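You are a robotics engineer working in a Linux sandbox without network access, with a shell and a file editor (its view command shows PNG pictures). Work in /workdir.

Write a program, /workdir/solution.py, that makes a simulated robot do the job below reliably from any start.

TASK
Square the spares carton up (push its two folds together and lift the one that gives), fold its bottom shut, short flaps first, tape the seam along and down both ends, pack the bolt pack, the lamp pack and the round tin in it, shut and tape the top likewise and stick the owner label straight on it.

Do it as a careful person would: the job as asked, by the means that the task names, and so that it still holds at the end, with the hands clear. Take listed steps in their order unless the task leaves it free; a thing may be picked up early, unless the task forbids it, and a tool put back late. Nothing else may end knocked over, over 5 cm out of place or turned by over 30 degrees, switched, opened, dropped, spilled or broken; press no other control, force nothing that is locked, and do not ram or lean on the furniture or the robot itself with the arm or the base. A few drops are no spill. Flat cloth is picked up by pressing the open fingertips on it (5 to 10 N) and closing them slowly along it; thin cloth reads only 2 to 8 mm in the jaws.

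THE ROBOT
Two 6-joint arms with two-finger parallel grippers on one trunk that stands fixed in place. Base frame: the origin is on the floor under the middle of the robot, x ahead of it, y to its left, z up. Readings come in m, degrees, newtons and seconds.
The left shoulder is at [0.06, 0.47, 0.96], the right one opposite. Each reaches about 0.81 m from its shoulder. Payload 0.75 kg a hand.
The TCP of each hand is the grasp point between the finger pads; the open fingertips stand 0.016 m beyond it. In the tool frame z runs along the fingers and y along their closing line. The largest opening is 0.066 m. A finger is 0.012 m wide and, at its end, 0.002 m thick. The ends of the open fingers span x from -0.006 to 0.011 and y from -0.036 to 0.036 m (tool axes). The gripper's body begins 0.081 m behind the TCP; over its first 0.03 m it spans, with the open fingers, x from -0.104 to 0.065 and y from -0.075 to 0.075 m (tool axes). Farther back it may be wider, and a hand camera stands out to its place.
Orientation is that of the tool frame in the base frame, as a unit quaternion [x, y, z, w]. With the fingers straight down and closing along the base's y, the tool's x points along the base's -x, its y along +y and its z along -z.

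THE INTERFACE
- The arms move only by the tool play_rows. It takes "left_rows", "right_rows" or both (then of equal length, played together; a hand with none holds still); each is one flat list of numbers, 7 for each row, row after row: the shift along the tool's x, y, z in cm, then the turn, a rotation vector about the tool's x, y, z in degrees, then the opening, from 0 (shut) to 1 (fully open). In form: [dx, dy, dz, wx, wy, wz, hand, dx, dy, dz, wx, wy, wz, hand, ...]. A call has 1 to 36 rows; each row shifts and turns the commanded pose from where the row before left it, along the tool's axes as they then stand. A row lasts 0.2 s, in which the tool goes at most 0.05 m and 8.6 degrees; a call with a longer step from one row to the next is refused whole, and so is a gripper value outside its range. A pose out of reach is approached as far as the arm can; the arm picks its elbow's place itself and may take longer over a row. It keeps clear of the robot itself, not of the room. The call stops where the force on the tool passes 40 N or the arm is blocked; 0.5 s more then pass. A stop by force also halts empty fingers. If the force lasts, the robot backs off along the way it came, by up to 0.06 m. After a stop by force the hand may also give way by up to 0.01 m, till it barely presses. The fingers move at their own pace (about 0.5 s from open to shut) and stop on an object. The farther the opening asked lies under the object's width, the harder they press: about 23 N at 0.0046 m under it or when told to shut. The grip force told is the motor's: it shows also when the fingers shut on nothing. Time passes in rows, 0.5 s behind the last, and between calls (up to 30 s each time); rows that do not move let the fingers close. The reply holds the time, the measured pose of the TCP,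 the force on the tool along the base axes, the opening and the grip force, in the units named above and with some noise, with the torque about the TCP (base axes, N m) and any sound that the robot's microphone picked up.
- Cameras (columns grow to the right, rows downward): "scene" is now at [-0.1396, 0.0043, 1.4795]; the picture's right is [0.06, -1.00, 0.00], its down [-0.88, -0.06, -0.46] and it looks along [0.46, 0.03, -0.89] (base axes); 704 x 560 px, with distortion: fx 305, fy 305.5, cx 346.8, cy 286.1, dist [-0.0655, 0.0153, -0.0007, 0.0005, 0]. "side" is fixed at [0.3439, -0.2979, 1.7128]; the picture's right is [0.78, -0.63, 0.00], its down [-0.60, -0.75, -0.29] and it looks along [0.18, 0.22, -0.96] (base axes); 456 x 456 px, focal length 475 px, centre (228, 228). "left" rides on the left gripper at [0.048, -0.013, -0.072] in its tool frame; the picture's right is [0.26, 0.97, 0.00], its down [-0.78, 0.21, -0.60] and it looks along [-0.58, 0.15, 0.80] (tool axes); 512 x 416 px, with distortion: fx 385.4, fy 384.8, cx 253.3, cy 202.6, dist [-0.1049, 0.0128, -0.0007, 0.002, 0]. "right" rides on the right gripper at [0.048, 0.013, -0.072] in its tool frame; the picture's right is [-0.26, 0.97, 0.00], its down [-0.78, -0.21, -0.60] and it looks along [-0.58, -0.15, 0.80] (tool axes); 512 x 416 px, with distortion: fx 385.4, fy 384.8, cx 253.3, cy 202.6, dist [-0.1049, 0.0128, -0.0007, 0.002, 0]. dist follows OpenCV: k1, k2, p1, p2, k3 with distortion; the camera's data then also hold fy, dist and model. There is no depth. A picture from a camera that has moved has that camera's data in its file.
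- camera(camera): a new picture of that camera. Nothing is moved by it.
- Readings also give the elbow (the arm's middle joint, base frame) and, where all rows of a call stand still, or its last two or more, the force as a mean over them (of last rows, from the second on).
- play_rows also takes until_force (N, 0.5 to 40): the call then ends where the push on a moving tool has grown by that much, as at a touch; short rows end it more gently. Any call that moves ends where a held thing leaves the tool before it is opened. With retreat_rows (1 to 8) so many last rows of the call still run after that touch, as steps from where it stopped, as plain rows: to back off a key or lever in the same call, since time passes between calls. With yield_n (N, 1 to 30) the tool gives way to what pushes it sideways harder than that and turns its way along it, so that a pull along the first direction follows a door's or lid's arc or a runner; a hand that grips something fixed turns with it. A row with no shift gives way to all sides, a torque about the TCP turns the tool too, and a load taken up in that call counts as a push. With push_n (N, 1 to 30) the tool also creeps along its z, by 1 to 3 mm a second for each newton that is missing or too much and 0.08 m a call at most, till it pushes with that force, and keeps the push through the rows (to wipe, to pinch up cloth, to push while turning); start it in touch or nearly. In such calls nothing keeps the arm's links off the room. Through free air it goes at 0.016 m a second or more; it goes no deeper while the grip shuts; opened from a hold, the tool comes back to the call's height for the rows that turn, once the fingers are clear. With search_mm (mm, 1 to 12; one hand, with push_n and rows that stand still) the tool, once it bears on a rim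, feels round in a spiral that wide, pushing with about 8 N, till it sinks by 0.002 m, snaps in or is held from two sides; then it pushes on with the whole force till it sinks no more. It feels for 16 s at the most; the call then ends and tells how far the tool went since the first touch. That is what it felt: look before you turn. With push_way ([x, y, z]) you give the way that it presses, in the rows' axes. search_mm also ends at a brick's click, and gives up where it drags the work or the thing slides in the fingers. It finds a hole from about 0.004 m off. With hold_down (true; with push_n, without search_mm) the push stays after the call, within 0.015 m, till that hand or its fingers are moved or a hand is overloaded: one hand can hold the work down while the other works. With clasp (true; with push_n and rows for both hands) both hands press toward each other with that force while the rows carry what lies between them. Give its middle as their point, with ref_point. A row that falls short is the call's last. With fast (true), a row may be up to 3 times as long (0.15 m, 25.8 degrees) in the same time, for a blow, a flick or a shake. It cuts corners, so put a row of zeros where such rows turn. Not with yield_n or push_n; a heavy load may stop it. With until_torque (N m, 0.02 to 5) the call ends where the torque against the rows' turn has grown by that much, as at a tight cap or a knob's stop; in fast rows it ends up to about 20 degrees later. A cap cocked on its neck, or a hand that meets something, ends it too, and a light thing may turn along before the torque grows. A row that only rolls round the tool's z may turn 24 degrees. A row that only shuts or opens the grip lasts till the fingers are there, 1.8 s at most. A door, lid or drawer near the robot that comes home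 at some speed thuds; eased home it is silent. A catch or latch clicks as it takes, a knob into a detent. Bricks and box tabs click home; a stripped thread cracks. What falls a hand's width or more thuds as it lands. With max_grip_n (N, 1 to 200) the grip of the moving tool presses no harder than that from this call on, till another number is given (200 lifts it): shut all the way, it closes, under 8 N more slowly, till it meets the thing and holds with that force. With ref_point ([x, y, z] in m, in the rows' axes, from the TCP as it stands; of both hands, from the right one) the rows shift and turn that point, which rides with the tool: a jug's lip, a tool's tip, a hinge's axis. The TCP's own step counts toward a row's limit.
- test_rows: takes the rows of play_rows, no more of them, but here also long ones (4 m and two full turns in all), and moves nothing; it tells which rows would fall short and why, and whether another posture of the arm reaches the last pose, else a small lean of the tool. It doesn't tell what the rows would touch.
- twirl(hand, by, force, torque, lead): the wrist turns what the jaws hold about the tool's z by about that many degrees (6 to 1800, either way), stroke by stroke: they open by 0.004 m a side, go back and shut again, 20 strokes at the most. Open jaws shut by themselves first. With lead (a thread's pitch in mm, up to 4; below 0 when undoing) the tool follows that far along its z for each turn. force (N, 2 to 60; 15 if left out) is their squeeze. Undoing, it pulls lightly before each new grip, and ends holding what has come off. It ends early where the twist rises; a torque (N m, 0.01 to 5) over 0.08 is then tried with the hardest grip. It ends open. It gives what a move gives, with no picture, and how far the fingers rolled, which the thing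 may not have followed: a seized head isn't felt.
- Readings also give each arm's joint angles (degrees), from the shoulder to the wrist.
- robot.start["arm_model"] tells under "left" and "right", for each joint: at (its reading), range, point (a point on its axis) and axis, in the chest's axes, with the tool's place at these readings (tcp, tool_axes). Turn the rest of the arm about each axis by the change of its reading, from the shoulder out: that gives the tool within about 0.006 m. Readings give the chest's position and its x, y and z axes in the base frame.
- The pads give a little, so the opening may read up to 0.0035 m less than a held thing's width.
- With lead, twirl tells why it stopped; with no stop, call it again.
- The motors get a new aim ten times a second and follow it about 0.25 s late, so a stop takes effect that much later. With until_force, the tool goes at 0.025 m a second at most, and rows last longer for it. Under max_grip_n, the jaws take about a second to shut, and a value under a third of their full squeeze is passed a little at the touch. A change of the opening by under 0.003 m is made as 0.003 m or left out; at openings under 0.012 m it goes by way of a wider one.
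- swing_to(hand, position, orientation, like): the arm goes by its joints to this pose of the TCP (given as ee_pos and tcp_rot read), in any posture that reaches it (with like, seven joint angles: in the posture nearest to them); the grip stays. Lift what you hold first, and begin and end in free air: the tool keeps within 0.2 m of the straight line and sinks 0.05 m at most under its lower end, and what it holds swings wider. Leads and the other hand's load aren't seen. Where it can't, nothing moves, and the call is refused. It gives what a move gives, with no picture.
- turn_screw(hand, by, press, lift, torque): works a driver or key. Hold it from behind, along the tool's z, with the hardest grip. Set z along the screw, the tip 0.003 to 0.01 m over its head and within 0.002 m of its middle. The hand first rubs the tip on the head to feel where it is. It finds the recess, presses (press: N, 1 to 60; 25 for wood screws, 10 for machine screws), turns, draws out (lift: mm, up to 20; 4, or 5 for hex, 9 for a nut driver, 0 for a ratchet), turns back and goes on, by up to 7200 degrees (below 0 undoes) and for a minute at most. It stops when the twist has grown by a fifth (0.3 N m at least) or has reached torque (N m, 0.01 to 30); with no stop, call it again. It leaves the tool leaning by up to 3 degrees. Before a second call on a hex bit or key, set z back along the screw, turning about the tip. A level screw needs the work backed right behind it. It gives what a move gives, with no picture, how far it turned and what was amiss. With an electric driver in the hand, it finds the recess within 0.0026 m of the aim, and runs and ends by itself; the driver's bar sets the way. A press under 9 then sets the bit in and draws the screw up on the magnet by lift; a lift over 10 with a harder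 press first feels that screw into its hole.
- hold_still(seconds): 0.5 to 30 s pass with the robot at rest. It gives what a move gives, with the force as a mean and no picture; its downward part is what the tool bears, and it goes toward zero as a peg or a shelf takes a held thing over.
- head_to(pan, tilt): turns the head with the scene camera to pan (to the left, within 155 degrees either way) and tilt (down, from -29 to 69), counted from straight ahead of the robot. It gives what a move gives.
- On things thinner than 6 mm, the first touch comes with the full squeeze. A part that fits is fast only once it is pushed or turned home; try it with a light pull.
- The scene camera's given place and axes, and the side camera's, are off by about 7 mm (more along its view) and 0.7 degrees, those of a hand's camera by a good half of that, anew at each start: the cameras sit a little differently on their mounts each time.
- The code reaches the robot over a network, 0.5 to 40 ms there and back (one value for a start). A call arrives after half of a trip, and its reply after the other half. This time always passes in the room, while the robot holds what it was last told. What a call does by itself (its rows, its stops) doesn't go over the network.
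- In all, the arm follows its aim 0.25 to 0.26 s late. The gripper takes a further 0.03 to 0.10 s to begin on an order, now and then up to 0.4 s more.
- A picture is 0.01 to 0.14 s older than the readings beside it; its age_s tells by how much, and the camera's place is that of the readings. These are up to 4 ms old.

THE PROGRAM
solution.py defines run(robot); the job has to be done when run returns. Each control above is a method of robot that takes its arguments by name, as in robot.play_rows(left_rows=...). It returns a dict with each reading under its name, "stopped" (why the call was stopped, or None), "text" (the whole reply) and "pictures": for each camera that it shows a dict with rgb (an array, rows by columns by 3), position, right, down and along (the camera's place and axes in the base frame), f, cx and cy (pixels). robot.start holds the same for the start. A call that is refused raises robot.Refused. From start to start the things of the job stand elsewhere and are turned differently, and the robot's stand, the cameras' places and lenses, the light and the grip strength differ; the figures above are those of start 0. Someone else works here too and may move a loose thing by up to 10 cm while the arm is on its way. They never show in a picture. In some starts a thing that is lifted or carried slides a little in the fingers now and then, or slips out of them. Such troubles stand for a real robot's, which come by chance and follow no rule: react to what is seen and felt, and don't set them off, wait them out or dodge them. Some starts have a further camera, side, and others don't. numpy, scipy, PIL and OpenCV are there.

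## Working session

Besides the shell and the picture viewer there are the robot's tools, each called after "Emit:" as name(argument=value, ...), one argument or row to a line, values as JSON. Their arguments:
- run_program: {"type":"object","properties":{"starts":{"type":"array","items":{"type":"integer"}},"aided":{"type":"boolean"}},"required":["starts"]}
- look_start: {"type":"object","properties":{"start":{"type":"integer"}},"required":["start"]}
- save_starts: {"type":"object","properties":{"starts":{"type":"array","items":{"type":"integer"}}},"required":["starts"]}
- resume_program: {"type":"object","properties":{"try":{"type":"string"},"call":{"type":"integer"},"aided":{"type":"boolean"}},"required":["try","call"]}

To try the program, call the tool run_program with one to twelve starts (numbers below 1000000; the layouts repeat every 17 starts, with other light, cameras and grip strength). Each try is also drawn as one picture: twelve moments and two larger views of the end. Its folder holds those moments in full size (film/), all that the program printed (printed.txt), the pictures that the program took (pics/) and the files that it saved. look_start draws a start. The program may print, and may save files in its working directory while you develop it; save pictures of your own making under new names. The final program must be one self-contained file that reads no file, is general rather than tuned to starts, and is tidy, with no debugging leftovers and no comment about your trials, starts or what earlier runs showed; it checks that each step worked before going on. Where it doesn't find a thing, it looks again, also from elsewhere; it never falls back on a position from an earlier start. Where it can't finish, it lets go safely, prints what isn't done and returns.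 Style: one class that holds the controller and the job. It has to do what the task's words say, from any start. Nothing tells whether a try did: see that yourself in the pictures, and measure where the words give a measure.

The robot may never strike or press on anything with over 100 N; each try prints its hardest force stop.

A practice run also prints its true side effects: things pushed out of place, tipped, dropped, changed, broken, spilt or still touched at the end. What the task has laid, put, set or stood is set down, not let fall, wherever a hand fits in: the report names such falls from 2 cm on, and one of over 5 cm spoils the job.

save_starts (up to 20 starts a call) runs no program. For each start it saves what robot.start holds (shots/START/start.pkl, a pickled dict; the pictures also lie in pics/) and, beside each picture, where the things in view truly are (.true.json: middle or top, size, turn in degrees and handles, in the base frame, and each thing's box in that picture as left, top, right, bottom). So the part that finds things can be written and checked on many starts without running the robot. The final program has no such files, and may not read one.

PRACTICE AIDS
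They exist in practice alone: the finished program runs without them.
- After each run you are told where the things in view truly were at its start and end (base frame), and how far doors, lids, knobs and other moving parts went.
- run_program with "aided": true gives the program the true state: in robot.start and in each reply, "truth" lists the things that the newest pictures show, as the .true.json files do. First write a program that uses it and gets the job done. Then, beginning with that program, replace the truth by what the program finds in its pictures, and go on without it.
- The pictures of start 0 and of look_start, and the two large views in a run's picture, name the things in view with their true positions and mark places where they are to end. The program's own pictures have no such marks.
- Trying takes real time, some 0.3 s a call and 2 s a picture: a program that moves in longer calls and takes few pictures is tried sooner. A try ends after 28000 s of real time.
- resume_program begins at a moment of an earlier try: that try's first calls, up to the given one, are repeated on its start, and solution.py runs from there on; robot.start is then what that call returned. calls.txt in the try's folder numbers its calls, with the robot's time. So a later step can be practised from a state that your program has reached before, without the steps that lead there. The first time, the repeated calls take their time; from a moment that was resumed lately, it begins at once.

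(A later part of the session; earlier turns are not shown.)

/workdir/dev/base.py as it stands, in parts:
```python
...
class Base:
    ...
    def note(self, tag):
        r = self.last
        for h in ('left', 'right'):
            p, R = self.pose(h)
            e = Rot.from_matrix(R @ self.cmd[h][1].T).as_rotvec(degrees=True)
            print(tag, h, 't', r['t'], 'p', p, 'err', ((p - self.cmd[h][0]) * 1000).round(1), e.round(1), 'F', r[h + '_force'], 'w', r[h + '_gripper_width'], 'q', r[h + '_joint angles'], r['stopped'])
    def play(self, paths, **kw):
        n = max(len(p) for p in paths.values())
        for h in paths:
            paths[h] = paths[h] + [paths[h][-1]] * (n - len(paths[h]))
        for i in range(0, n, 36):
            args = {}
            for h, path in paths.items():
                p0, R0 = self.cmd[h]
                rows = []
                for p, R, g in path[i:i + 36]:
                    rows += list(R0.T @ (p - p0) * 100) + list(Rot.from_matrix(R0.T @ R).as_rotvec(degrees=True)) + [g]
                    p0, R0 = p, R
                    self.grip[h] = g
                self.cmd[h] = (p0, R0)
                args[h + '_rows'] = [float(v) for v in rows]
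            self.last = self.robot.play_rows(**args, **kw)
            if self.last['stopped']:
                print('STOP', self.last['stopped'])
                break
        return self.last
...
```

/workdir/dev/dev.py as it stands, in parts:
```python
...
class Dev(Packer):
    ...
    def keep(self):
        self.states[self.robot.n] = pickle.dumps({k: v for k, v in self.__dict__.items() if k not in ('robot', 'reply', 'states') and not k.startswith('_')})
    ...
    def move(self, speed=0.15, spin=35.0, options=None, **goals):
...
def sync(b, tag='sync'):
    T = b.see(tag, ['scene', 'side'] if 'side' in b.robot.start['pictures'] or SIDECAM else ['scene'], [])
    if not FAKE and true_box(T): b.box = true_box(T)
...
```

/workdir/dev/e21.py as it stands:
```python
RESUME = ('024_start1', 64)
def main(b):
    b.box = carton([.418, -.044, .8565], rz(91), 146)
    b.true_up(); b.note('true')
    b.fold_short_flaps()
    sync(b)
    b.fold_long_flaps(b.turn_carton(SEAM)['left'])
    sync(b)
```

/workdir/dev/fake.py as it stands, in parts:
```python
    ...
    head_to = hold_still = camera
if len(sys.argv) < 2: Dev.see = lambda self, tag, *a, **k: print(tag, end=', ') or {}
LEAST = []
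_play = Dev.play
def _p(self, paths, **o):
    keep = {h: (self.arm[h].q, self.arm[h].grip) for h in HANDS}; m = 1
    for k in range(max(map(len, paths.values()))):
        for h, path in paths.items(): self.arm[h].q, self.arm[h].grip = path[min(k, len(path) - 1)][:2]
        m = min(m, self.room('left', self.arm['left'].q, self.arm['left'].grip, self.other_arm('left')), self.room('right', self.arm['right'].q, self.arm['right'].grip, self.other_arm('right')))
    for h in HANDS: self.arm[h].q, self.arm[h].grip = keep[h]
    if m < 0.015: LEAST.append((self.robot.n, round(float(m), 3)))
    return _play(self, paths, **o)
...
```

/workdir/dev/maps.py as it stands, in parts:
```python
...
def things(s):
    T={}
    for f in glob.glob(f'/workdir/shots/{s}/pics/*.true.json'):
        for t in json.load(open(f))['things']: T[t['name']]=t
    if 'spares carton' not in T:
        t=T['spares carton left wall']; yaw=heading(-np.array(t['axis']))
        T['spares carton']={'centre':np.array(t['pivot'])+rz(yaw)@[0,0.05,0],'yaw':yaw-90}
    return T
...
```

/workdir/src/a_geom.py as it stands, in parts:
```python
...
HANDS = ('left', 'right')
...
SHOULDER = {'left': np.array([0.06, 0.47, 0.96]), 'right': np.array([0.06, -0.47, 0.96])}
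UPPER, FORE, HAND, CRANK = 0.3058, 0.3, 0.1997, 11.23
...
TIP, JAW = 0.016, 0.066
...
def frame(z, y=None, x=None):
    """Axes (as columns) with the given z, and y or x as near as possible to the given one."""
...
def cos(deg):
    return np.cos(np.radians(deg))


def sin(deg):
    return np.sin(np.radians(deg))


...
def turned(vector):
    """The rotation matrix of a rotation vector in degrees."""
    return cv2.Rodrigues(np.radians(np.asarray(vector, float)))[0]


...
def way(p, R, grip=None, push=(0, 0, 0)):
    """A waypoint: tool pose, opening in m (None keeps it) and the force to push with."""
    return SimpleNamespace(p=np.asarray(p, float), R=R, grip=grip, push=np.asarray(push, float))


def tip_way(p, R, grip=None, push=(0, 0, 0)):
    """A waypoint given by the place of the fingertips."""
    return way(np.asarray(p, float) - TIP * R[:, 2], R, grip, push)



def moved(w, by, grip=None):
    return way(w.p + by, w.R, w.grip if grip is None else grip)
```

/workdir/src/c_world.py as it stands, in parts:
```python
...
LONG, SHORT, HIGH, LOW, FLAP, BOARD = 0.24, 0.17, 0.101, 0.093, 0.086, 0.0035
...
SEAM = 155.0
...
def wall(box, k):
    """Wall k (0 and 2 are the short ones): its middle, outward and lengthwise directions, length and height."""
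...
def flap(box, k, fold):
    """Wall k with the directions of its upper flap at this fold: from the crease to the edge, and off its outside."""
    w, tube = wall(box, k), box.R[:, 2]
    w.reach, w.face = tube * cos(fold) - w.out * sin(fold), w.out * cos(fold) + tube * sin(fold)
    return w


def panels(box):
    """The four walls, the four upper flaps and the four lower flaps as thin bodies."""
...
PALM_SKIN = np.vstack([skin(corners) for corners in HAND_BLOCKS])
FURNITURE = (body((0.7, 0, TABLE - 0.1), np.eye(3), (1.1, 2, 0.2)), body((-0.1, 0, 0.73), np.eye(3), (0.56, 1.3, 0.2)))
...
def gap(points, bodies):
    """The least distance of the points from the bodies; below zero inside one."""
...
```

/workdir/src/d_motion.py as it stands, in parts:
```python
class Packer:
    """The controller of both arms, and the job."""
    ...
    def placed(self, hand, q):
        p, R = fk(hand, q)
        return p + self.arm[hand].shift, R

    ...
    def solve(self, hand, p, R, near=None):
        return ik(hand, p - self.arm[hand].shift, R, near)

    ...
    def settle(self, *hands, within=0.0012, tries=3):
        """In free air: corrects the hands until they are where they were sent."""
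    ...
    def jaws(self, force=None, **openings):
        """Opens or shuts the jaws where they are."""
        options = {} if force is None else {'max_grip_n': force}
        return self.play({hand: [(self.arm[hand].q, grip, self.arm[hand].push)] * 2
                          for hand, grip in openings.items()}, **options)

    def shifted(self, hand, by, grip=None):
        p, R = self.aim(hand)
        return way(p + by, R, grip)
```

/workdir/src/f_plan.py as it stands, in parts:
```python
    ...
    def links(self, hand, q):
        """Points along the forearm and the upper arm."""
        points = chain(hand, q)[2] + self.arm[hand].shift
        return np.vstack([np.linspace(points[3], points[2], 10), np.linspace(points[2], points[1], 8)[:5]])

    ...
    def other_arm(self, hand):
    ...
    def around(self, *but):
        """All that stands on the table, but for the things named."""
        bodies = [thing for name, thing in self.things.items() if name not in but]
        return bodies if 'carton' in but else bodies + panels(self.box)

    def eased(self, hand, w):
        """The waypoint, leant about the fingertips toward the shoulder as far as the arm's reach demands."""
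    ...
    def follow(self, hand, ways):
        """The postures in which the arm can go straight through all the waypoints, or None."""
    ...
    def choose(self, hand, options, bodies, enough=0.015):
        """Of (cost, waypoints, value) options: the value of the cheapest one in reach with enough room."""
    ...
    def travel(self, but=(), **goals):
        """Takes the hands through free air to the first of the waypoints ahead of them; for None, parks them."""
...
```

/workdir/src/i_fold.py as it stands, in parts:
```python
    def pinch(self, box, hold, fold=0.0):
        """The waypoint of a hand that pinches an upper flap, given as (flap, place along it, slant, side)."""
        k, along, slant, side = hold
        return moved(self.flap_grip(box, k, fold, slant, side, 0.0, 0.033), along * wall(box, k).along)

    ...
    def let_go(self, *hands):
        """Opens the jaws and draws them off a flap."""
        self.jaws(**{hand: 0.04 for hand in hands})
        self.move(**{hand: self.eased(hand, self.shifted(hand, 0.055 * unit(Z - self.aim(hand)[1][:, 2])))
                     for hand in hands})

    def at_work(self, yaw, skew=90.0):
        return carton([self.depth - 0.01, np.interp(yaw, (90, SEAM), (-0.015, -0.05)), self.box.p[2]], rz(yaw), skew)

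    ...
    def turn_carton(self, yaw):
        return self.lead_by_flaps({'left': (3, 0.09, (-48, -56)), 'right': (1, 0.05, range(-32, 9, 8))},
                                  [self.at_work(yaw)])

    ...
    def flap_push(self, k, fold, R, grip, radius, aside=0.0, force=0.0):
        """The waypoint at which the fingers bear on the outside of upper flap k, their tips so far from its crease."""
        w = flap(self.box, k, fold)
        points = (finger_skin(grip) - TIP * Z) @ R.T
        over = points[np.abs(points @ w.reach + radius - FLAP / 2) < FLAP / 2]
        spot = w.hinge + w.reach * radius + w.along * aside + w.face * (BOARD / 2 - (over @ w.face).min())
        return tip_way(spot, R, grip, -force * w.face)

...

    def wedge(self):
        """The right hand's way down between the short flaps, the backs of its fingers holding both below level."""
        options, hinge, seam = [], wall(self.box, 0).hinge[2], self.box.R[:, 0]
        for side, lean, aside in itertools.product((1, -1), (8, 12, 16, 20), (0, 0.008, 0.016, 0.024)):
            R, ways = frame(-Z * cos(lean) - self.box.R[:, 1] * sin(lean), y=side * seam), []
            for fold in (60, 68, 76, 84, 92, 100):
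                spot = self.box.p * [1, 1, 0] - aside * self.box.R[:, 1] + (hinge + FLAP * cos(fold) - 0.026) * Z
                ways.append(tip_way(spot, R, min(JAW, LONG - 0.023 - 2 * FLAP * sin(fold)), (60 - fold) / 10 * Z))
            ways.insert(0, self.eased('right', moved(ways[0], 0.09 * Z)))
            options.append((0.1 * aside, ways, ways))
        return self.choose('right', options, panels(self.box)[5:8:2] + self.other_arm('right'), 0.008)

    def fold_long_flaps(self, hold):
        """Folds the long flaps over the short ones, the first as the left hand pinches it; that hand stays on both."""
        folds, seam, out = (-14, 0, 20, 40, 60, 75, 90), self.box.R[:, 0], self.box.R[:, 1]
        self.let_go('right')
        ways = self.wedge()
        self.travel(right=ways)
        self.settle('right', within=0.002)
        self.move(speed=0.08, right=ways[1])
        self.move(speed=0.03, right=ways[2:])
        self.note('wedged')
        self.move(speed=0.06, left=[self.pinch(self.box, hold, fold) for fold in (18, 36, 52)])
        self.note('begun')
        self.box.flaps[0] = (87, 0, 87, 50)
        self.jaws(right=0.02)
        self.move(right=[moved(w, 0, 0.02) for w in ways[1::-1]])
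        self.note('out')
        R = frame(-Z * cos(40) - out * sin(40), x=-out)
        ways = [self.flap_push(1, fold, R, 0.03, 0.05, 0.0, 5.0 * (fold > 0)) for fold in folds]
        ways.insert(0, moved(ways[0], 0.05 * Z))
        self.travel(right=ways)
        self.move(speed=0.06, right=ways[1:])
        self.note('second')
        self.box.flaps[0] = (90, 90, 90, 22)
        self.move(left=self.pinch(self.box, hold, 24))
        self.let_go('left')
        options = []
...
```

```bash
cd /workdir && sed -i 's/self.flap_push(1, fold, R, 0.03, 0.05, 0.0, 5.0/self.flap_push(1, fold, R, 0.03, 0.05, 0.035, 5.0/' src/i_fold.py && ./mk dev/e21.py && timeout 200 python3 dev/fake.py
```

```text
chose left room 0.0150 cost 0.0000
chose right room 0.0150 cost 0.0000
pinched, true, folded, sync, chose left room 0.0150 cost 0.0048
chose right room 0.0150 cost 0.0000
pinched, chose right room 0.0080 cost 0.0024
wedged, begun, out, second, chose left room 0.0080 cost 0.0045
third, astride, sync, 
robot time 82 cpu 2
least room between the arms [(88, 0.005), (89, 0.009)]
```

Emit:
resume_program(
  try="024_start1",
  call=64,
  aided=true,
)

```text
start 1: the program ran to its end; ended at 175 s after 36 calls; force stops 1, the hardest at 41 N; side effects: spares carton back bottom is still touched; picture: runs/030_start1/film.png
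truly, at the start (base frame, m): spares carton middle [0.445, 0.05, 0.722], turned -90.0 degrees; bolt pack middle [0.424, 0.384, 0.737], turned -80.0 degrees; spares carton inside top [0.4, 0.05, 0.808], turned -90.0 degrees; lamp pack middle [0.333, -0.32, 0.74], turned -93.0 degrees; round tin middle [0.318, 0.305, 0.735], turned -167.0 degrees; owner label middle [0.485, 0.265, 0.795], turned -90.0 degrees; spares carton back bottom flap middle [0.351, -0.12, 0.732], turned to 0.0 degrees (shut 90.0, open 0.0); label feeder middle [0.511, 0.265, 0.757], turned -90.0 degrees; spares carton left bottom flap middle [0.355, 0.085, 0.729], turned to 0.0 degrees (shut 90.0, open 0.0); spares carton left wall middle [0.445, 0.085, 0.729], turned to 2.0 degrees (shut 90.0, open 0.0); spares carton front bottom flap middle [0.351, 0.05, 0.722], turned to 0.0 degrees (shut 90.0, open 0.0); spares carton back wall middle [0.445, -0.12, 0.732], turned to 178.0 degrees (shut 90.0, open 0.0); spares carton left top flap middle [0.535, 0.085, 0.729], turned to 0.0 degrees (shut 90.0, open 0.0); spares carton front top flap middle [0.539, 0.05, 0.722], turned to 0.0 degrees (shut 90.0, open 0.0); spares carton back top flap middle [0.539, -0.12, 0.732], turned to 0.0 degrees (shut 90.0, open 0.0)
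truly, at the end (base frame, m): spares carton middle [0.435, -0.188, 0.856], turned -20.0 degrees; bolt pack middle [0.424, 0.384, 0.737], turned -80.0 degrees; spares carton inside top [0.465, -0.107, 0.901], turned -20.0 degrees; lamp pack middle [0.333, -0.32, 0.74], turned -93.0 degrees; round tin middle [0.318, 0.305, 0.735], turned -167.0 degrees; owner label middle [0.485, 0.265, 0.795], turned -90.0 degrees; spares carton front bottom flap middle [0.435, -0.187, 0.95], turned to 1.3 degrees (shut 90.0, open 0.0); spares carton back bottom flap middle [0.5, -0.028, 0.95], turned to 1.3 degrees (shut 90.0, open 0.0); spares carton back wall middle [0.5, -0.027, 0.856], turned to 92.0 degrees (shut 90.0, open 0.0); spares carton left bottom flap middle [0.39, -0.08, 0.921], turned to 65.3 degrees (shut 90.0, open 0.0); spares carton right bottom flap middle [0.546, -0.135, 0.922], turned to 64.4 degrees (shut 90.0, open 0.0); spares carton left wall middle [0.354, -0.065, 0.856], turned to 88.0 degrees (shut 90.0, open 0.0); spares carton back top flap middle [0.5, -0.027, 0.763], turned to 1.2 degrees (shut 90.0, open 0.0); spares carton right wall middle [0.582, -0.149, 0.856], turned to 88.0 degrees (shut 90.0, open 0.0); spares carton left top flap middle [0.353, -0.065, 0.766], turned to -0.3 degrees (shut 90.0, open 0.0); spares carton front top flap middle [0.437, -0.182, 0.763], turned to 7.2 degrees (shut 90.0, open 0.0)
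truly, parts that move: spares carton back bottom flap turns from 90 (shut) to 0 (open) degrees: 0 at the start, -0.5 to 10.6 on the way, 1.3 at the end; spares carton left bottom flap turns from 90 (shut) to 0 (open) degrees: 0 at the start, -0.3 to 128.6 on the way, 65.3 at the end; spares carton left wall turns from 90 (shut) to 0 (open) degrees: 2 at the start, 2 to 88.9 on the way, 88 at the end; spares carton front bottom flap turns from 90 (shut) to 0 (open) degrees: 0 at the start, -14.7 to 5.5 on the way, 1.3 at the end; spares carton back wall turns from 90 (shut) to 0 (open) degrees: 178 at the start, 89.5 to 178 on the way, 92 at the end; spares carton left top flap turns from 90 (shut) to 0 (open) degrees: 0 at the start, -8.3 to 0 on the way, -0.3 at the end; spares carton front top flap turns from 90 (shut) to 0 (open) degrees: 0 at the start, -3.6 to 18.2 on the way, 7.2 at the end; spares carton back top flap turns from 90 (shut) to 0 (open) degrees: 0 at the start, -2.8 to 5.9 on the way, 1.2 at the end
chose left room 0.0150 cost 0.0000
chose right room 0.0150 cost 0.0000
#67 pinched L[417 77 972]e[0 0 0]F[8 -8 -1]w2 R[418 -166 972]e[0 -1 0]F[-2 -2 2]w3 | C[418 -41 857] h92 r0 t0 s147
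#70 true L[441 108 1025]e[1 1 -2]F[-11 9 -6]w40 R[441 -138 1027]e[1 -2 0]F[-10 -11 -5]w40 | C[443 -12 856] h92 r-0 t0 s92
#72 folded L[443 64 888]e[3 2 0]F[-8 8 2]w56 R[445 -95 889]e[5 -3 1]F[-6 -7 2]w56 | C[443 -11 856] h92 r0 t0 s92 lb129 rb127
#75 sync | C[439 -10 856] h92 r-0 t0 s92 ft2 lb65 rb64
chose left room 0.0150 cost 0.0048
chose right room 0.0150 cost 0.0000
#79 pinched L[522 92 970]e[0 0 0]F[2 1 5]w3 R[353 -60 974]e[-2 1 -2]F[8 9 2]w3 | C[438 -10 856] h92 r0 t0 s92 lb65 rb64
chose right room 0.0080 cost 0.0024
#86 wedged L[388 78 971]e[4 6 0]F[-4 5 7]w3 R[454 -28 910]e[7 6 33]F[-4 -4 31]w38 | C[445 -40 856] h156 r0 t0 s92 bt6 ft-4 lb74 rb70
#87 begun L[388 52 967]e[25 26 21]F[-9 31 16]w31 R[467 -42 909]e[19 -9 32]F[-3 -10 31]w38 | C[456 -54 856] h159 r-0 t0 s90 bb9 bt4 lb75 rb71
#89 out L[366 23 970]e[3 -4 24]F[-2 7 14]w27 R[449 -34 1026]e[1 0 1]F[-10 -11 -5]w20 | C[445 -75 856] h163 r-0 t2 s90 bb9 ft17 lb78 rb72
#91 second L[367 22 969]e[4 -4 23]F[0 4 12]w26 R[450 -98 940]e[-1 9 18]F[-3 0 21]w30 | C[446 -74 854] h164 r0 t1 s90 bb11 ft18 lb79 lt-2 rb74
chose left room 0.0080 cost 0.0045
#96 third L[439 21 940]e[28 22 13]F[-10 25 18]w0 R[453 -105 936]e[1 3 13]F[-1 -4 24]w30 | C[454 -78 860] h161 r-0 t5 s90 bb6 fb6 ft15 lb65 lt-4 rb65 rt2
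   #97 stopped in row 6 (left hand): the force on the tool passed its limit at 41 N
#97 astride L[474 42 944]e[0 0 0]F[4 -1 4]w58 R[469 -125 936]e[17 -17 14]F[-2 -5 2]w30 | C[469 -106 855] h158 r-0 t2 s90 bb6 fb5 ft18 lb65 lt-8 rb65 rt2
#100 sync | C[468 -107 856] h160 r-0 t0 s92 ft7 lb65 rb64
```

```bash
cd /workdir && python3 - <<'EOF'
s=open('src/i_fold.py').read()
s=s.replace("""            for fold in (60, 68, 76, 84, 92, 100):
                spot = self.box.p * [1, 1, 0] - aside * self.box.R[:, 1] + (hinge + FLAP * cos(fold) - 0.026) * Z
                ways.append(tip_way(spot, R, min(JAW, LONG - 0.023 - 2 * FLAP * sin(fold)), (60 - fold) / 10 * Z))""","""            for fold in range(56, 98, 3):
                spot = self.box.p * [1, 1, 0] - aside * self.box.R[:, 1] + (hinge + FLAP * cos(fold) - 0.035) * Z
                ways.append(tip_way(spot, R, min(JAW, LONG - 0.031 - 2 * FLAP * sin(fold)), (56 - fold) / 8 * Z))""")
s=s.replace("""        self.move(speed=0.03, right=ways[2:])
""","""        for k in range(2, len(ways), 3):
            self.move(speed=0.03, right=ways[k:k + 3]); self.note('w')
""")
s=s.replace("self.eased('right', moved(ways[0], 0.09 * Z))","self.eased('right', moved(ways[0], 0.085 * Z))")
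open('src/i_fold.py','w').write(s)
EOF
cat > dev/e22.py <<'EOF'
RESUME = ('030_start1', 80)
def main(b):
    b.box = b.at_work(SEAM); b.box.flaps[0] = (62, 0, 62, 0)
    b.fold_long_flaps((3, 0.09, -48, 1))
    sync(b)
EOF
./mk dev/e22.py && timeout 200 python3 dev/fake.py
```

```text
chose right room 0.0080 cost 0.0024
w, w, w, w, w, wedged, begun, out, second, chose left room 0.0080 cost 0.0045
third, astride, sync, 
robot time 46 cpu 1
least room between the arms [(92, 0.005), (93, 0.008)]
```

Emit:
resume_program(
  try="030_start1",
  call=80,
  aided=true,
)

```text
start 1: the program ran to its end; ended at 180 s after 24 calls; force stops 0; side effects: spares carton back bottom is still touched; picture: runs/031_start1/film.png
truly, at the start (base frame, m): spares carton middle [0.445, 0.05, 0.722], turned -90.0 degrees; bolt pack middle [0.424, 0.384, 0.737], turned -80.0 degrees; spares carton inside top [0.4, 0.05, 0.808], turned -90.0 degrees; lamp pack middle [0.333, -0.32, 0.74], turned -93.0 degrees; round tin middle [0.318, 0.305, 0.735], turned -167.0 degrees; owner label middle [0.485, 0.265, 0.795], turned -90.0 degrees; spares carton back bottom flap middle [0.351, -0.12, 0.732], turned to 0.0 degrees (shut 90.0, open 0.0); label feeder middle [0.511, 0.265, 0.757], turned -90.0 degrees; spares carton left bottom flap middle [0.355, 0.085, 0.729], turned to 0.0 degrees (shut 90.0, open 0.0); spares carton left wall middle [0.445, 0.085, 0.729], turned to 2.0 degrees (shut 90.0, open 0.0); spares carton front bottom flap middle [0.351, 0.05, 0.722], turned to 0.0 degrees (shut 90.0, open 0.0); spares carton back wall middle [0.445, -0.12, 0.732], turned to 178.0 degrees (shut 90.0, open 0.0); spares carton left top flap middle [0.535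, 0.085, 0.729], turned to 0.0 degrees (shut 90.0, open 0.0); spares carton front top flap middle [0.539, 0.05, 0.722], turned to 0.0 degrees (shut 90.0, open 0.0); spares carton back top flap middle [0.539, -0.12, 0.732], turned to 0.0 degrees (shut 90.0, open 0.0)
truly, at the end (base frame, m): spares carton middle [0.472, -0.084, 0.856], turned 1.0 degrees; bolt pack middle [0.424, 0.384, 0.737], turned -80.0 degrees; lamp pack middle [0.333, -0.32, 0.74], turned -93.0 degrees; round tin middle [0.318, 0.305, 0.735], turned -167.0 degrees; owner label middle [0.485, 0.265, 0.795], turned -90.0 degrees; spares carton left bottom flap middle [0.395, 0.0, 0.903], turned to 90.1 degrees (shut 90.0, open 0.0); spares carton front bottom flap middle [0.472, -0.085, 0.95], turned to -1.5 degrees (shut 90.0, open 0.0); spares carton left wall middle [0.352, 0.001, 0.856], turned to 87.7 degrees (shut 90.0, open 0.0); spares carton back bottom flap middle [0.476, 0.047, 0.907], turned to 90.3 degrees (shut 90.0, open 0.0); spares carton back wall middle [0.475, 0.09, 0.856], turned to 92.3 degrees (shut 90.0, open 0.0); spares carton right bottom flap middle [0.552, 0.007, 0.903], turned to 90.0 degrees (shut 90.0, open 0.0); spares carton left top flap middle [0.351, 0.001, 0.766], turned to -1.2 degrees (shut 90.0, open 0.0); spares carton front top flap middle [0.472, -0.081, 0.763], turned to 3.1 degrees (shut 90.0, open 0.0); spares carton right wall middle [0.596, 0.006, 0.856], turned to 87.7 degrees (shut 90.0, open 0.0); spares carton back top flap middle [0.475, 0.091, 0.763], turned to -0.9 degrees (shut 90.0, open 0.0); spares carton right top flap middle [0.596, 0.006, 0.767], turned to -1.1 degrees (shut 90.0, open 0.0)
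truly, parts that move: spares carton back bottom flap turns from 90 (shut) to 0 (open) degrees: 0 at the start, -0.5 to 90.3 on the way, 90.3 at the end; spares carton left bottom flap turns from 90 (shut) to 0 (open) degrees: 0 at the start, -0.3 to 128.6 on the way, 90.1 at the end; spares carton left wall turns from 90 (shut) to 0 (open) degrees: 2 at the start, 2 to 89.3 on the way, 87.7 at the end; spares carton front bottom flap turns from 90 (shut) to 0 (open) degrees: 0 at the start, -1.5 to 1.2 on the way, -1.5 at the end; spares carton back wall turns from 90 (shut) to 0 (open) degrees: 178 at the start, 90.7 to 178 on the way, 92.3 at the end; spares carton left top flap turns from 90 (shut) to 0 (open) degrees: 0 at the start, -1.4 to 0 on the way, -1.2 at the end; spares carton front top flap turns from 90 (shut) to 0 (open) degrees: 0 at the start, -3.6 to 3.1 on the way, 3.1 at the end; spares carton back top flap turns from 90 (shut) to 0 (open) degrees: 0 at the start, -0.9 to 2.6 on the way, -0.9 at the end
chose right room 0.0080 cost 0.0024
#86 w L[385 73 971]e[1 1 1]F[1 1 6]w3 R[450 -35 924]e[2 -2 4]F[-7 -8 8]w51 | C[442 -46 856] h156 r0 t0 s92 lb61 rb60
#87 w L[385 73 971]e[1 2 1]F[-1 2 6]w3 R[451 -34 913]e[3 0 6]F[2 2 14]w40 | C[443 -45 856] h156 r-0 t0 s92 bt2 lb65 rb64
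#88 w L[385 73 971]e[1 2 1]F[0 2 6]w3 R[451 -33 902]e[3 0 9]F[0 1 15]w33 | C[443 -45 856] h156 r-0 t0 s92 bt2 lb69 rb68
#89 w L[386 74 971]e[1 2 1]F[0 2 7]w3 R[451 -32 893]e[3 1 13]F[0 0 20]w27 | C[443 -45 856] h156 r-0 t0 s92 bt2 lb76 rb74
#90 w L[386 74 971]e[1 2 1]F[-1 1 7]w3 R[451 -33 881]e[3 1 5]F[1 1 12]w22 | C[443 -45 856] h156 r0 t0 s92 bt3 lb84 rb83
#90 wedged L[386 74 971]e[1 2 1]F[-1 1 7]w3 R[451 -33 881]e[3 1 5]F[1 1 12]w22 | C[443 -45 856] h156 r0 t0 s92 bt3 lb84 rb83
#91 begun L[365 27 950]e[1 0 4]F[-3 11 4]w3 R[448 -42 855]e[0 -9 -21]F[1 0 -2]w35 | C[441 -54 874] h156 r-1 t9 s92 bb59 lb114 rb115
#93 out L[367 25 952]e[4 -1 6]F[1 -1 3]w3 R[452 -35 1017]e[4 -2 1]F[-10 -11 -5]w20 | C[447 -49 858] h157 r0 t1 s92 bb49 lb85 rb89
#95 second L[379 39 948]e[15 13 2]F[2 7 2]w4 R[460 -124 914]e[8 -17 -8]F[-1 -8 11]w29 | C[476 -10 859] h172 r0 t1 s92 bb55 ft-4 lb86 rb89
chose left room 0.0080 cost 0.0045
#100 third L[416 6 928]e[5 7 1]F[-7 12 10]w0 R[450 -115 906]e[-1 -8 -17]F[0 -2 4]w29 | C[473 2 856] h-179 r-0 t0 s92 bb90 ft2 lb90 rb90
#101 astride L[406 -19 926]e[9 11 -1]F[5 -4 22]w60 R[449 -114 906]e[-3 -7 -17]F[1 -2 3]w29 | C[474 4 856] h-179 r-0 t0 s92 bb90 ft3 lb94 rb90
#104 sync | C[474 3 856] h-179 r-0 t0 s92 bb90 lb90 rb90
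```

```bash
cd /workdir
cp src/i_fold.py v/i_fold_wedge.py && python3 - <<'EOF'
s=open('src/i_fold.py').read()
a=s.index('    def wedge(self)')
s=s[:a]+'''    def straddle(self):
        """The right hand's way astride the left long flap: one finger holds the far short flap, the other leans it in."""
        w, options = wall(self.box, 3), []
        for side, slant in itertools.product((1, -1), (-20, -10, 0, 10)):
            def pose(lean, grip, inside, height, push=(0, 0, 0)):
                f = flap(self.box, 3, lean)
                R = frame(f.along * sin(slant) - f.reach * cos(slant), y=side * f.face)
                return tip_way(w.hinge - 0.076 * w.along - inside * w.out + height * Z + f.face * grip / 2, R, grip, push)

            push = -7 * Z - 2 * w.out
            ways = [pose(42, JAW, 0.026, 0.103), pose(38, JAW, 0.02, 0.065), pose(24, JAW, 0.022, 0.03),
                    pose(20, JAW, 0.022, -0.004, -5 * Z), pose(30, JAW, 0.022, -0.004, push),
                    *(pose(46, grip, 0.022, -0.004, push) for grip in np.linspace(JAW, 0.016, 7)),
                    pose(46, 0.03, 0.022, 0.0), pose(40, 0.03, 0.085, 0.065), pose(40, 0.03, 0.12, 0.115)]
            options.append((1e-4 * abs(slant), ways[:1] + ways[-1:], ways) if self.follow('right', ways) else None)
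        return self.choose('right', list(filter(None, options)), self.around() + self.other_arm('right'), 0.01)

    def fold_long_flaps(self):
        """Folds the long flaps over the short ones, and leaves the left hand holding them with a finger on each."""
        seam, out = self.box.R[:, 0], self.box.R[:, 1]

        def leaning(lean):
            return turned(lean * seam) @ frame(-Z * cos(38) - seam * sin(38), x=seam)

        def on_left(fold, lean, grip, radius, force):
            return self.flap_push(3, fold, leaning(lean), grip, radius, 0.04, force)

        left = [self.flap_push(0, fold, leaning(0), 0.0, 0.05, 0.012, 5.0 * (fold > 60)) for fold in (50, 75, 94)]
        left.insert(0, moved(left[0], 0.08 * Z + 0.03 * seam))
        self.travel(left=left)
        right = self.straddle()
        self.travel(right=right)
        self.settle(*HANDS, within=0.003)
        self.move(speed=0.06, left=left[1:], right=right[1:4])
        self.note('held')
        self.move(speed=0.06, spin=20, right=right[4:-3])
        self.note('begun')
        self.move(speed=0.1, left=[moved(left[-1], 0.075 * Z + 0.02 * seam + 0.01 * out),
                                   moved(on_left(25, 15, 0.0, 0.068, 0), 0.022 * Z), on_left(30, 20, 0.0, 0.068, 0),
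                                   on_left(47, 20, 0.0, 0.068, 3)])
        self.note('handed')
        self.box.flaps[0] = (87, 0, 87, 45)
        self.move(speed=0.1, right=right[-3:])
        self.note('out')
        options = []
        for side, lean, slant in itertools.product((1, -1), (0, 6, 12), (0, 8, 16)):
            R = turned(-lean * seam) @ frame(-Z * cos(slant) + seam * sin(slant), y=side * out)
            ways = [self.flap_push(1, fold, R, 0.0, np.interp(fold, (0, 30, 90), (0.074, 0.062, 0.05)), 0.015, 5.0 * (fold > 0))
                    for fold in (-12, 0, 10, 20, 30, 45, 60, 75, 90)]
            ways.insert(0, self.eased('right', moved(ways[0], 0.03 * Z)))
            options.append((3e-4 * lean + 1e-4 * slant + 0.01 * (R[:, 0] @ seam < 0), ways, ways))
        right = self.choose('right', options, self.other_arm('right'))
        self.travel(right=right)
        self.move(speed=0.06, right=right[1:3])
        self.move(speed=0.05, left=[on_left(fold, lean, 0.0, 0.068, force)
                                    for fold, lean, force in ((60, 15, 5), (75, 10, 5), (90, 5, 6), (90, 5, 20))])
        self.note('first')
        self.move(speed=0.04, right=right[3:6])
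        self.note('second 30')
        self.move(speed=0.04, right=right[6:])
        self.note('second')
        self.move(speed=0.03, left=[on_left(90, -5, grip, radius, 6) for grip, radius in ((0, 0.066), (0.02, 0.073), (0.04, 0.08), (0.06, 0.087))]
                  + [on_left(90, 0, 0.06, 0.087, 18)])
        self.note('astride')
        self.box.flaps[0] = 90
        self.move(right=self.eased('right', self.shifted('right', 0.05 * Z + 0.06 * out)))
'''
open('src/i_fold.py','w').write(s)
EOF
cat > dev/e22.py <<'EOF'
RESUME = ('030_start1', 80)
def main(b):
    b.box = b.at_work(SEAM); b.box.flaps[0] = (62, 0, 62, 0)
    b.let_go(*HANDS); sync(b)
    b.fold_long_flaps()
    sync(b)
EOF
python3 - <<'EOF'
s=open('/workdir/dev/fake.py').read()
s=s.replace("""    for h in HANDS: self.arm[h].q, self.arm[h].grip = keep[h]
""","""        for h in paths:
            p, R = self.placed(h, self.arm[h].q)
            for i, part in enumerate(panels(self.box) + list(FURNITURE) + list(self.things.values()) if self.box else []):
                g = min(gap(p + PALM_SKIN @ R.T, [part]), gap(self.links(h, self.arm[h].q), [part]) - 0.04)
                if g < 0.006: PALM[self.robot.n, h[0], i] = min(PALM.get((self.robot.n, h[0], i), 99), round(float(g) * 1000))
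    for h in HANDS: self.arm[h].q, self.arm[h].grip = keep[h]
""").replace("LEAST = []","LEAST = []; PALM = {}").replace("LEAST)\n","LEAST, 'palm', PALM)\n").replace("print(tag, end=', ')","print(self.robot.n, tag, end=', ')")
open('/workdir/dev/fake.py','w').write(s)
EOF
./mk dev/e22.py && timeout 200 python3 dev/fake.py
```

```text
82 sync,     ~~~~^^^
  File "solution.py", line 1251, in main
    b.fold_long_flaps()
    ~~~~~~~~~~~~~~~~~^^
  File "solution.py", line 1071, in fold_long_flaps
    right = self.straddle()
  File "solution.py", line 1056, in straddle
    return self.choose('right', list(filter(None, options)), self.around() + self.other_arm('right'), 0.01)
           ~~~~~~~~~~~^^^^^^^^^^^^^^^^^^^^^^^^^^^^^^^^^^^^^^^^^^^^^^^^^^^^^^^^^^^^^^^^^^^^^^^^^^^^^^^^^^^^^
  File "solution.py", line 770, in choose
    raise RuntimeError(f'the {hand} arm does not reach the work')
RuntimeError: the right arm does not reach the work


robot time 4 cpu 0
least room between the arms [] palm {}
```

```bash
cd /workdir && cat >> dev/dev.py <<'EOF'
def _follow(self, hand, ways):
    r = Packer.follow(self, hand, ways)
    if r is None and VERBOSE:
        print('  no:', ' | '.join(f"{np.linalg.norm(w.p - HAND * w.R[:, 2] - SHOULDER[hand]):.3f}" + ('' if self.solve(hand, w.p, w.R) is None else str(self.solve(hand, w.p, w.R)[[1, 3, 4, 5]].round().astype(int).tolist())) for w in ways[:3] + ways[-2:]))
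    return r
Dev.follow = _follow
VERBOSE = False
EOF
echo "VERBOSE = True" > dev/verbose.py; ./mk dev/e22.py dev/verbose.py && timeout 200 python3 dev/fake.py | grep no:
```

```text
82 sync,   no: 0.565[35, -9, 47, 82] | 0.570[40, -11, 49, 83] | 0.605[60, -13, 76, 77] | 0.490[22, -11, 31, 83] | 0.481[14, -7, 36, 78]
  no: 0.574[37, 7, 52, 69] | 0.579[42, 5, 54, 70] | 0.615 | 0.501[24, 12, 37, 61] | 0.494[16, 12, 43, 59]
  no: 0.588[42, 20, 62, 60] | 0.593[47, 17, 64, 61] | 0.628 | 0.517[27, 26, 46, 47] | 0.510[19, 26, 52, 47]
  no: 0.605[54, 29, 78, 58] | 0.610 | 0.644 | 0.536[31, 36, 58, 40] | 0.529[24, 35, 63, 41]
  no: 0.565[35, -9, 47, -98] | 0.570[40, -11, 49, -97] | 0.605[60, -13, 76, -103] | 0.490[22, -11, 31, -97] | 0.481[14, -7, 36, -102]
  no: 0.574[37, 7, 52, -111] | 0.579[42, 5, 54, -110] | 0.615 | 0.501[24, 12, 37, -119] | 0.494[16, 12, 43, -121]
  no: 0.588[42, 20, 62, -120] | 0.593[47, 17, 64, -119] | 0.628 | 0.517[27, 26, 46, -133] | 0.510[19, 26, 52, -133]
  no: 0.605[54, 29, 78, -122] | 0.610 | 0.644 | 0.536[31, 36, 58, -140] | 0.529[24, 35, 63, -139]
```

```bash
cd /workdir && python3 - <<'EOF'
s=open('src/i_fold.py').read()
s=s.replace("""pose(38, JAW, 0.02, 0.065), pose(24, JAW, 0.022, 0.03),
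                    pose(20, JAW, 0.022, -0.004, -5 * Z), pose(30, JAW, 0.022, -0.004, push),""","""pose(38, JAW, 0.02, 0.065), pose(32, JAW, 0.018, 0.03),
                    pose(29, JAW, 0.018, -0.004, -5 * Z), pose(34, JAW, 0.02, -0.004, push),""").replace("(-20, -10, 0, 10)","(-30, -22, -15, -8)")
open('src/i_fold.py','w').write(s)
EOF
./mk dev/e22.py && timeout 200 python3 dev/fake.py
```

```text
82 sync, chose right room 0.0100 cost 0.0008
88 held, 89 begun, 90 handed, 91 out, chose right room 0.0150 cost 0.0000
94 first, 95 second 30, 96 second, 97 astride, 98 sync, 
robot time 39 cpu 1
least room between the arms [(96, 0.01), (97, 0.013)] palm {(87, 'l', 5): 3, (88, 'r', 6): -2, (90, 'r', 5): -2, (93, 'l', 7): 3, (96, 'l', 7): 2, (96, 'l', 5): 2}
```

```bash
cd /workdir && sed -i 's/pose(40, 0.03, 0.085, 0.065), pose(40, 0.03, 0.12, 0.115)/pose(30, 0.02, 0.07, 0.055), pose(30, 0.02, 0.09, 0.115)/' src/i_fold.py && ./mk dev/e22.py && timeout 200 python3 dev/fake.py
```

```text
82 sync, chose right room 0.0100 cost 0.0008
88 held, 89 begun, 90 handed, 91 out, chose right room 0.0150 cost 0.0000
94 first, 95 second 30, 96 second, 97 astride, 98 sync, 
robot time 39 cpu 1
least room between the arms [(96, 0.01), (97, 0.013)] palm {(87, 'l', 5): 3, (88, 'r', 6): -2, (90, 'r', 5): 2, (93, 'l', 7): 3, (96, 'l', 7): 2, (96, 'l', 5): 2}
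```

Emit:
resume_program(
  try="030_start1",
  call=80,
  aided=true,
)

```text
start 1: the program ran to its end; ended at 172 s after 20 calls; force stops 0; side effects: spares carton back bottom is still touched; picture: runs/032_start1/film.png
truly, at the start (base frame, m): spares carton middle [0.445, 0.05, 0.722], turned -90.0 degrees; bolt pack middle [0.424, 0.384, 0.737], turned -80.0 degrees; spares carton inside top [0.4, 0.05, 0.808], turned -90.0 degrees; lamp pack middle [0.333, -0.32, 0.74], turned -93.0 degrees; round tin middle [0.318, 0.305, 0.735], turned -167.0 degrees; owner label middle [0.485, 0.265, 0.795], turned -90.0 degrees; spares carton back bottom flap middle [0.351, -0.12, 0.732], turned to 0.0 degrees (shut 90.0, open 0.0); label feeder middle [0.511, 0.265, 0.757], turned -90.0 degrees; spares carton left bottom flap middle [0.355, 0.085, 0.729], turned to 0.0 degrees (shut 90.0, open 0.0); spares carton left wall middle [0.445, 0.085, 0.729], turned to 2.0 degrees (shut 90.0, open 0.0); spares carton front bottom flap middle [0.351, 0.05, 0.722], turned to 0.0 degrees (shut 90.0, open 0.0); spares carton back wall middle [0.445, -0.12, 0.732], turned to 178.0 degrees (shut 90.0, open 0.0); spares carton left top flap middle [0.535, 0.085, 0.729], turned to 0.0 degrees (shut 90.0, open 0.0); spares carton front top flap middle [0.539, 0.05, 0.722], turned to 0.0 degrees (shut 90.0, open 0.0); spares carton back top flap middle [0.539, -0.12, 0.732], turned to 0.0 degrees (shut 90.0, open 0.0)
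truly, at the end (base frame, m): spares carton middle [0.451, -0.217, 0.859], turned -4.0 degrees; bolt pack middle [0.424, 0.384, 0.737], turned -80.0 degrees; spares carton inside top [0.456, -0.13, 0.903], turned -4.0 degrees; lamp pack middle [0.333, -0.32, 0.74], turned -93.0 degrees; round tin middle [0.318, 0.305, 0.735], turned -167.0 degrees; owner label middle [0.485, 0.265, 0.795], turned -90.0 degrees; spares carton back bottom flap middle [0.467, -0.056, 0.95], turned to 16.9 degrees (shut 90.0, open 0.0); spares carton left bottom flap middle [0.379, -0.125, 0.915], turned to 74.4 degrees (shut 90.0, open 0.0); spares carton front bottom flap middle [0.449, -0.216, 0.952], turned to 0.1 degrees (shut 90.0, open 0.0); spares carton back wall middle [0.47, -0.044, 0.858], turned to 92.3 degrees (shut 90.0, open 0.0); spares carton right bottom flap middle [0.538, -0.134, 0.908], turned to 88.1 degrees (shut 90.0, open 0.0); spares carton left wall middle [0.339, -0.121, 0.856], turned to 87.7 degrees (shut 90.0, open 0.0); spares carton back top flap middle [0.473, -0.037, 0.765], turned to -10.3 degrees (shut 90.0, open 0.0); spares carton right wall middle [0.582, -0.139, 0.861], turned to 87.7 degrees (shut 90.0, open 0.0); spares carton left top flap middle [0.34, -0.122, 0.766], turned to -1.2 degrees (shut 90.0, open 0.0); spares carton front top flap middle [0.453, -0.215, 0.765], turned to 3.2 degrees (shut 90.0, open 0.0)
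truly, parts that move: spares carton back bottom flap turns from 90 (shut) to 0 (open) degrees: 0 at the start, 0 to 33.3 on the way, 16.9 at the end; spares carton left bottom flap turns from 90 (shut) to 0 (open) degrees: 0 at the start, 0 to 111.3 on the way, 74.4 at the end; spares carton left wall turns from 90 (shut) to 0 (open) degrees: 2 at the start, 2 to 89.9 on the way, 87.7 at the end; spares carton front bottom flap turns from 90 (shut) to 0 (open) degrees: 0 at the start, 0 to 0.1 on the way, 0.1 at the end; spares carton back wall turns from 90 (shut) to 0 (open) degrees: 178 at the start, 90.1 to 178 on the way, 92.3 at the end; spares carton left top flap turns from 90 (shut) to 0 (open) degrees: 0 at the start, -1.4 to 0 on the way, -1.2 at the end; spares carton front top flap turns from 90 (shut) to 0 (open) degrees: 0 at the start, 0 to 4.4 on the way, 3.2 at the end; spares carton back top flap turns from 90 (shut) to 0 (open) degrees: 0 at the start, -10.3 to 1.4 on the way, -10.3 at the end
#84 sync | C[444 -47 856] h156 r-0 t0 s91 lb65 rb64
chose right room 0.0100 cost 0.0008
#88 held L[366 -21 910]e[1 4 -10]F[2 -2 6]w0 R[547 6 924]e[-2 1 -9]F[-11 -10 1]w66 | C[444 -48 856] h156 r-0 t0 s91 ft2 lb110 rb102
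   #89 stopped in row 11 (right hand): the held thing left the tool; the commanded pose is now the measured one
#89 begun L[365 -21 909]e[1 4 -11]F[0 0 2]w0 R[536 -22 924]e[0 0 0]F[0 -2 0]w15 | C[441 -55 856] h153 r-0 t0 s90 bb33 lb111 rb88
#90 handed L[422 17 982]e[4 2 11]F[-4 11 3]w0 R[536 -22 924]e[0 -1 0]F[-2 -4 1]w15 | C[441 -56 856] h154 r0 t0 s91 bb33 lb85 rb88
#91 out L[413 8 978]e[-6 -7 7]F[-3 4 0]w0 R[511 -80 1054]e[-1 0 13]F[0 1 -4]w20 | C[441 -86 856] h165 r0 t0 s92 bb15 lb74 rb88
chose right room 0.0150 cost 0.0000
#94 first L[408 -12 939]e[1 -3 12]F[-6 12 31]w0 R[420 -139 1002]e[1 -1 5]F[-8 -8 -2]w0 | C[438 -109 856] h168 r-0 t0 s92 bb16 bt-5 ft4 lb74 rb88
#95 second 30 L[408 -12 938]e[0 -3 11]F[-6 10 31]w0 R[429 -100 979]e[-4 6 1]F[-9 -9 -4]w0 | C[438 -107 856] h168 r-0 t0 s92 bb17 bt-4 ft3 lb74 rb88
#96 second L[408 -12 938]e[0 -3 11]F[-6 9 31]w0 R[440 -86 918]e[-2 0 -7]F[-1 0 2]w0 | C[438 -107 856] h168 r-0 t0 s92 bb17 bt-4 ft3 lb75 rb88
#97 astride L[424 -5 926]e[24 22 0]F[8 -2 20]w59 R[452 -103 918]e[10 -17 -7]F[-6 -12 4]w0 | C[464 -126 856] h176 r-0 t0 s92 bb17 bt-8 lb74 rb88
#100 sync | C[460 -130 858] h176 r-1 t1 s92 bb17 bt-10 ft3 lb74 rb88
```

```bash
cd /workdir
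python3 - <<'EOF'
s=open('src/i_fold.py').read()
a=s.index('    def straddle(self)')
s=s[:a]+'''    def astride(self, hold, lean, grip, inside, height, push=(0, 0, 0)):
        """The waypoint of a hand astride an upper flap, by the place of the outer fingertip from the crease."""
        k, along, slant, side = hold
        w = flap(self.box, k, lean)
        R = frame(w.along * sin(slant) - w.reach * cos(slant), y=side * w.face)
        spot = w.hinge + along * w.along - inside * w.out + height * Z - w.face * grip / 2
        low = min((R @ [x, 0, 0] for x in (-0.002, 0.009)), key=lambda corner: corner[2])
        return tip_way(spot - low, R, grip, push)

    def outer_push(self, hold, fold, lean, grip, force, radius=0.06):
        """The waypoint at which the outer finger of a hand astride a flap pushes it in."""
        return self.astride(hold, lean, grip, radius * sin(fold) - 0.002 * cos(fold),
                            radius * cos(fold) + 0.002 * sin(fold), -force * flap(self.box, hold[0], fold).face)

    def fold_long_flaps(self, left, right):
        """With both long flaps pinched: folds them over the short ones, and leaves a left finger on each."""
        out = self.box.R[:, 1]
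        self.jaws(left=0.024, right=0.024)
        self.move(speed=0.05, **{hand: [self.astride(hold, 0, 0.026, -0.004, height) for height in (0.05, -0.008)]
                                 for hand, hold in (('left', left), ('right', right))})
        self.note('held')
        self.move(speed=0.05, spin=20, left=[
            self.astride(left, lean, grip, 0.018 - grip * cos(lean), grip * sin(lean) - 0.006)
            for lean, grip in ((12, 0.023), (24, 0.019), (36, 0.015), (48, 0.012))])
        self.note('begun')
        self.move(speed=0.05, left=self.outer_push(left, 52, 58, 0.012, 0.0))
        self.note('slid')
        self.move(speed=0.06, right=moved(self.pinch(self.box, right), -0.02 * Z, 0.024))
        self.jaws(right=0.0)
        self.note('pinched')
        left = (3, 0.06, -40, left[3])
        holding = self.shifted('right', 0)
        steps = ((55, 40, 0.03, 2), (62, 20, 0.045, 2), (75, 4, 0.045, 2), (84, 0, 0.03, 3), (90, 0, 0.012, 4))
        self.move(speed=0.05, left=[self.outer_push(left, *step) for step in steps],
                  right=[way(holding.p, holding.R, None, -step[3] * cos(step[0]) * out) for step in steps])
        self.note('first')
        self.move(left=self.outer_push(left, 90, 0, 0.012, 14))
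        self.jaws(right=0.03)
        self.move(speed=0.05, right=[self.outer_push(right, fold, 0, 0.04, 2.5 * (fold > 0)) for fold in (-5, 0, 15, 30)])
        self.note('second 30')
        self.move(speed=0.05, right=[self.outer_push(right, fold, 0, 0.04, 2.5 + 2 * (fold > 80)) for fold in (45, 60, 75, 90)])
        self.note('second')
        self.box.flaps[0] = 90
        self.move(speed=0.05, left=[self.astride(left, 0, 0.012, 0.06, 0.012), self.astride(left, 0, 0.04, 0.06, 0.012),
                                    self.astride(left, 0, 0.06, 0.057, 0.012), self.outer_push(left, 90, 0, 0.06, 14, 0.057)])
        self.note('astride')
        self.move(right=self.eased('right', self.shifted('right', 0.05 * Z + 0.03 * out)))
'''
s=s.replace("'right': (1, 0.05, range(-32, 9, 8))","'right': (1, 0.075, (0,))").replace("(3, 0.09, (-48, -56))","(3, 0.082, (-45,))")
open('src/i_fold.py','w').write(s)
EOF
cat > dev/e22.py <<'EOF'
RESUME = ('030_start1', 75)
def main(b):
    sync(b)
    b.fold_long_flaps(**b.turn_carton(SEAM))
    sync(b)
EOF
./mk dev/e22.py && timeout 200 python3 dev/fake.py
```

```text
75 sync, chose left room 0.0150 cost 0.0045
chose right room 0.0150 cost 0.0000
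81 pinched, 84 held, 85 begun, 86 slid, 88 pinched, 89 first, 92 second 30,    from right [  39.   49.   28.    0.  102. -116.]
    [ 0.4989 -0.1059  0.9668] None
    [ 0.5031 -0.0969  0.9547] None
    [ 0.5059 -0.091   0.9405] None
    [ 0.5069 -0.0887  0.925 ] None
  File "solution.py", line 1238, in main
    b.fold_long_flaps(**b.turn_carton(SEAM))
    ~~~~~~~~~~~~~~~~~^^^^^^^^^^^^^^^^^^^^^^^
  File "solution.py", line 1081, in fold_long_flaps
    self.move(speed=0.05, right=[self.outer_push(right, fold, 0, 0.04, 2.5 + 2 * (fold > 80)) for fold in (45, 60, 75, 90)])
    ~~~~~~~~~^^^^^^^^^^^^^^^^^^^^^^^^^^^^^^^^^^^^^^^^^^^^^^^^^^^^^^^^^^^^^^^^^^^^^^^^^^^^^^^^^^^^^^^^^^^^^^^^^^^^^^^^^^^^^^^
  File "solution.py", line 1169, in move
    return Packer.move(self, speed, spin, options, **goals)
           ~~~~~~~~~~~^^^^^^^^^^^^^^^^^^^^^^^^^^^^^^^^^^^^^
  File "solution.py", line 533, in move
    raise RuntimeError('a pose is out of reach of the ' + ' or '.join(goals) + ' arm')
RuntimeError: a pose is out of reach of the right arm


robot time 33 cpu 1
least room between the arms [(88, 0.014)] palm {(83, 'r', 5): 0, (84, 'l', 4): 6, (85, 'l', 5): 0, (88, 'l', 5): -2, (88, 'l', 7): 0, (89, 'l', 7): 3}
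```

```bash
cd /workdir && python3 - <<'EOF'
s=open('src/i_fold.py').read()
s=s.replace("for height in (0.05, -0.008)]","for height in (0.05, -0.007)]")
s=s.replace("self.outer_push(left, 52, 58, 0.012, 0.0)","self.outer_push(left, 48, 50, 0.012, 0.0)").replace("((55, 40, 0.03, 2),","((54, 35, 0.03, 2),")
s=s.replace("""        self.jaws(right=0.03)
""","""        self.jaws(right=0.03)
        right = (1, 0.03, 0, right[3])
""")
s=s.replace("self.outer_push(right, fold, 0, 0.04, 2.5 * (fold > 0))","self.outer_push(right, fold, -12, 0.04, 2.5 * (fold > 0))")
s=s.replace("[self.outer_push(right, fold, 0, 0.04, 2.5 + 2 * (fold > 80)) for fold in (45, 60, 75, 90)]","[self.outer_push(right, fold, -12, 0.05, 2.5) for fold in (45, 60, 75, 88)] + [self.outer_push(right, 90, 0, 0.05, 10)]")
open('src/i_fold.py','w').write(s)
EOF
./mk dev/e22.py && timeout 200 python3 dev/fake.py
```

```text
75 sync, chose left room 0.0150 cost 0.0045
chose right room 0.0150 cost 0.0000
81 pinched, 84 held, 85 begun, 86 slid, 88 pinched, 89 first, 92 second 30, 93 second, 94 astride, 95 sync, 
robot time 40 cpu 1
least room between the arms [(88, 0.014), (92, -0.019), (93, -0.019), (94, -0.021)] palm {(83, 'r', 5): 0, (84, 'l', 4): 6, (88, 'l', 5): -1, (88, 'l', 7): 0, (89, 'l', 7): 3, (92, 'r', 5): 4}
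```

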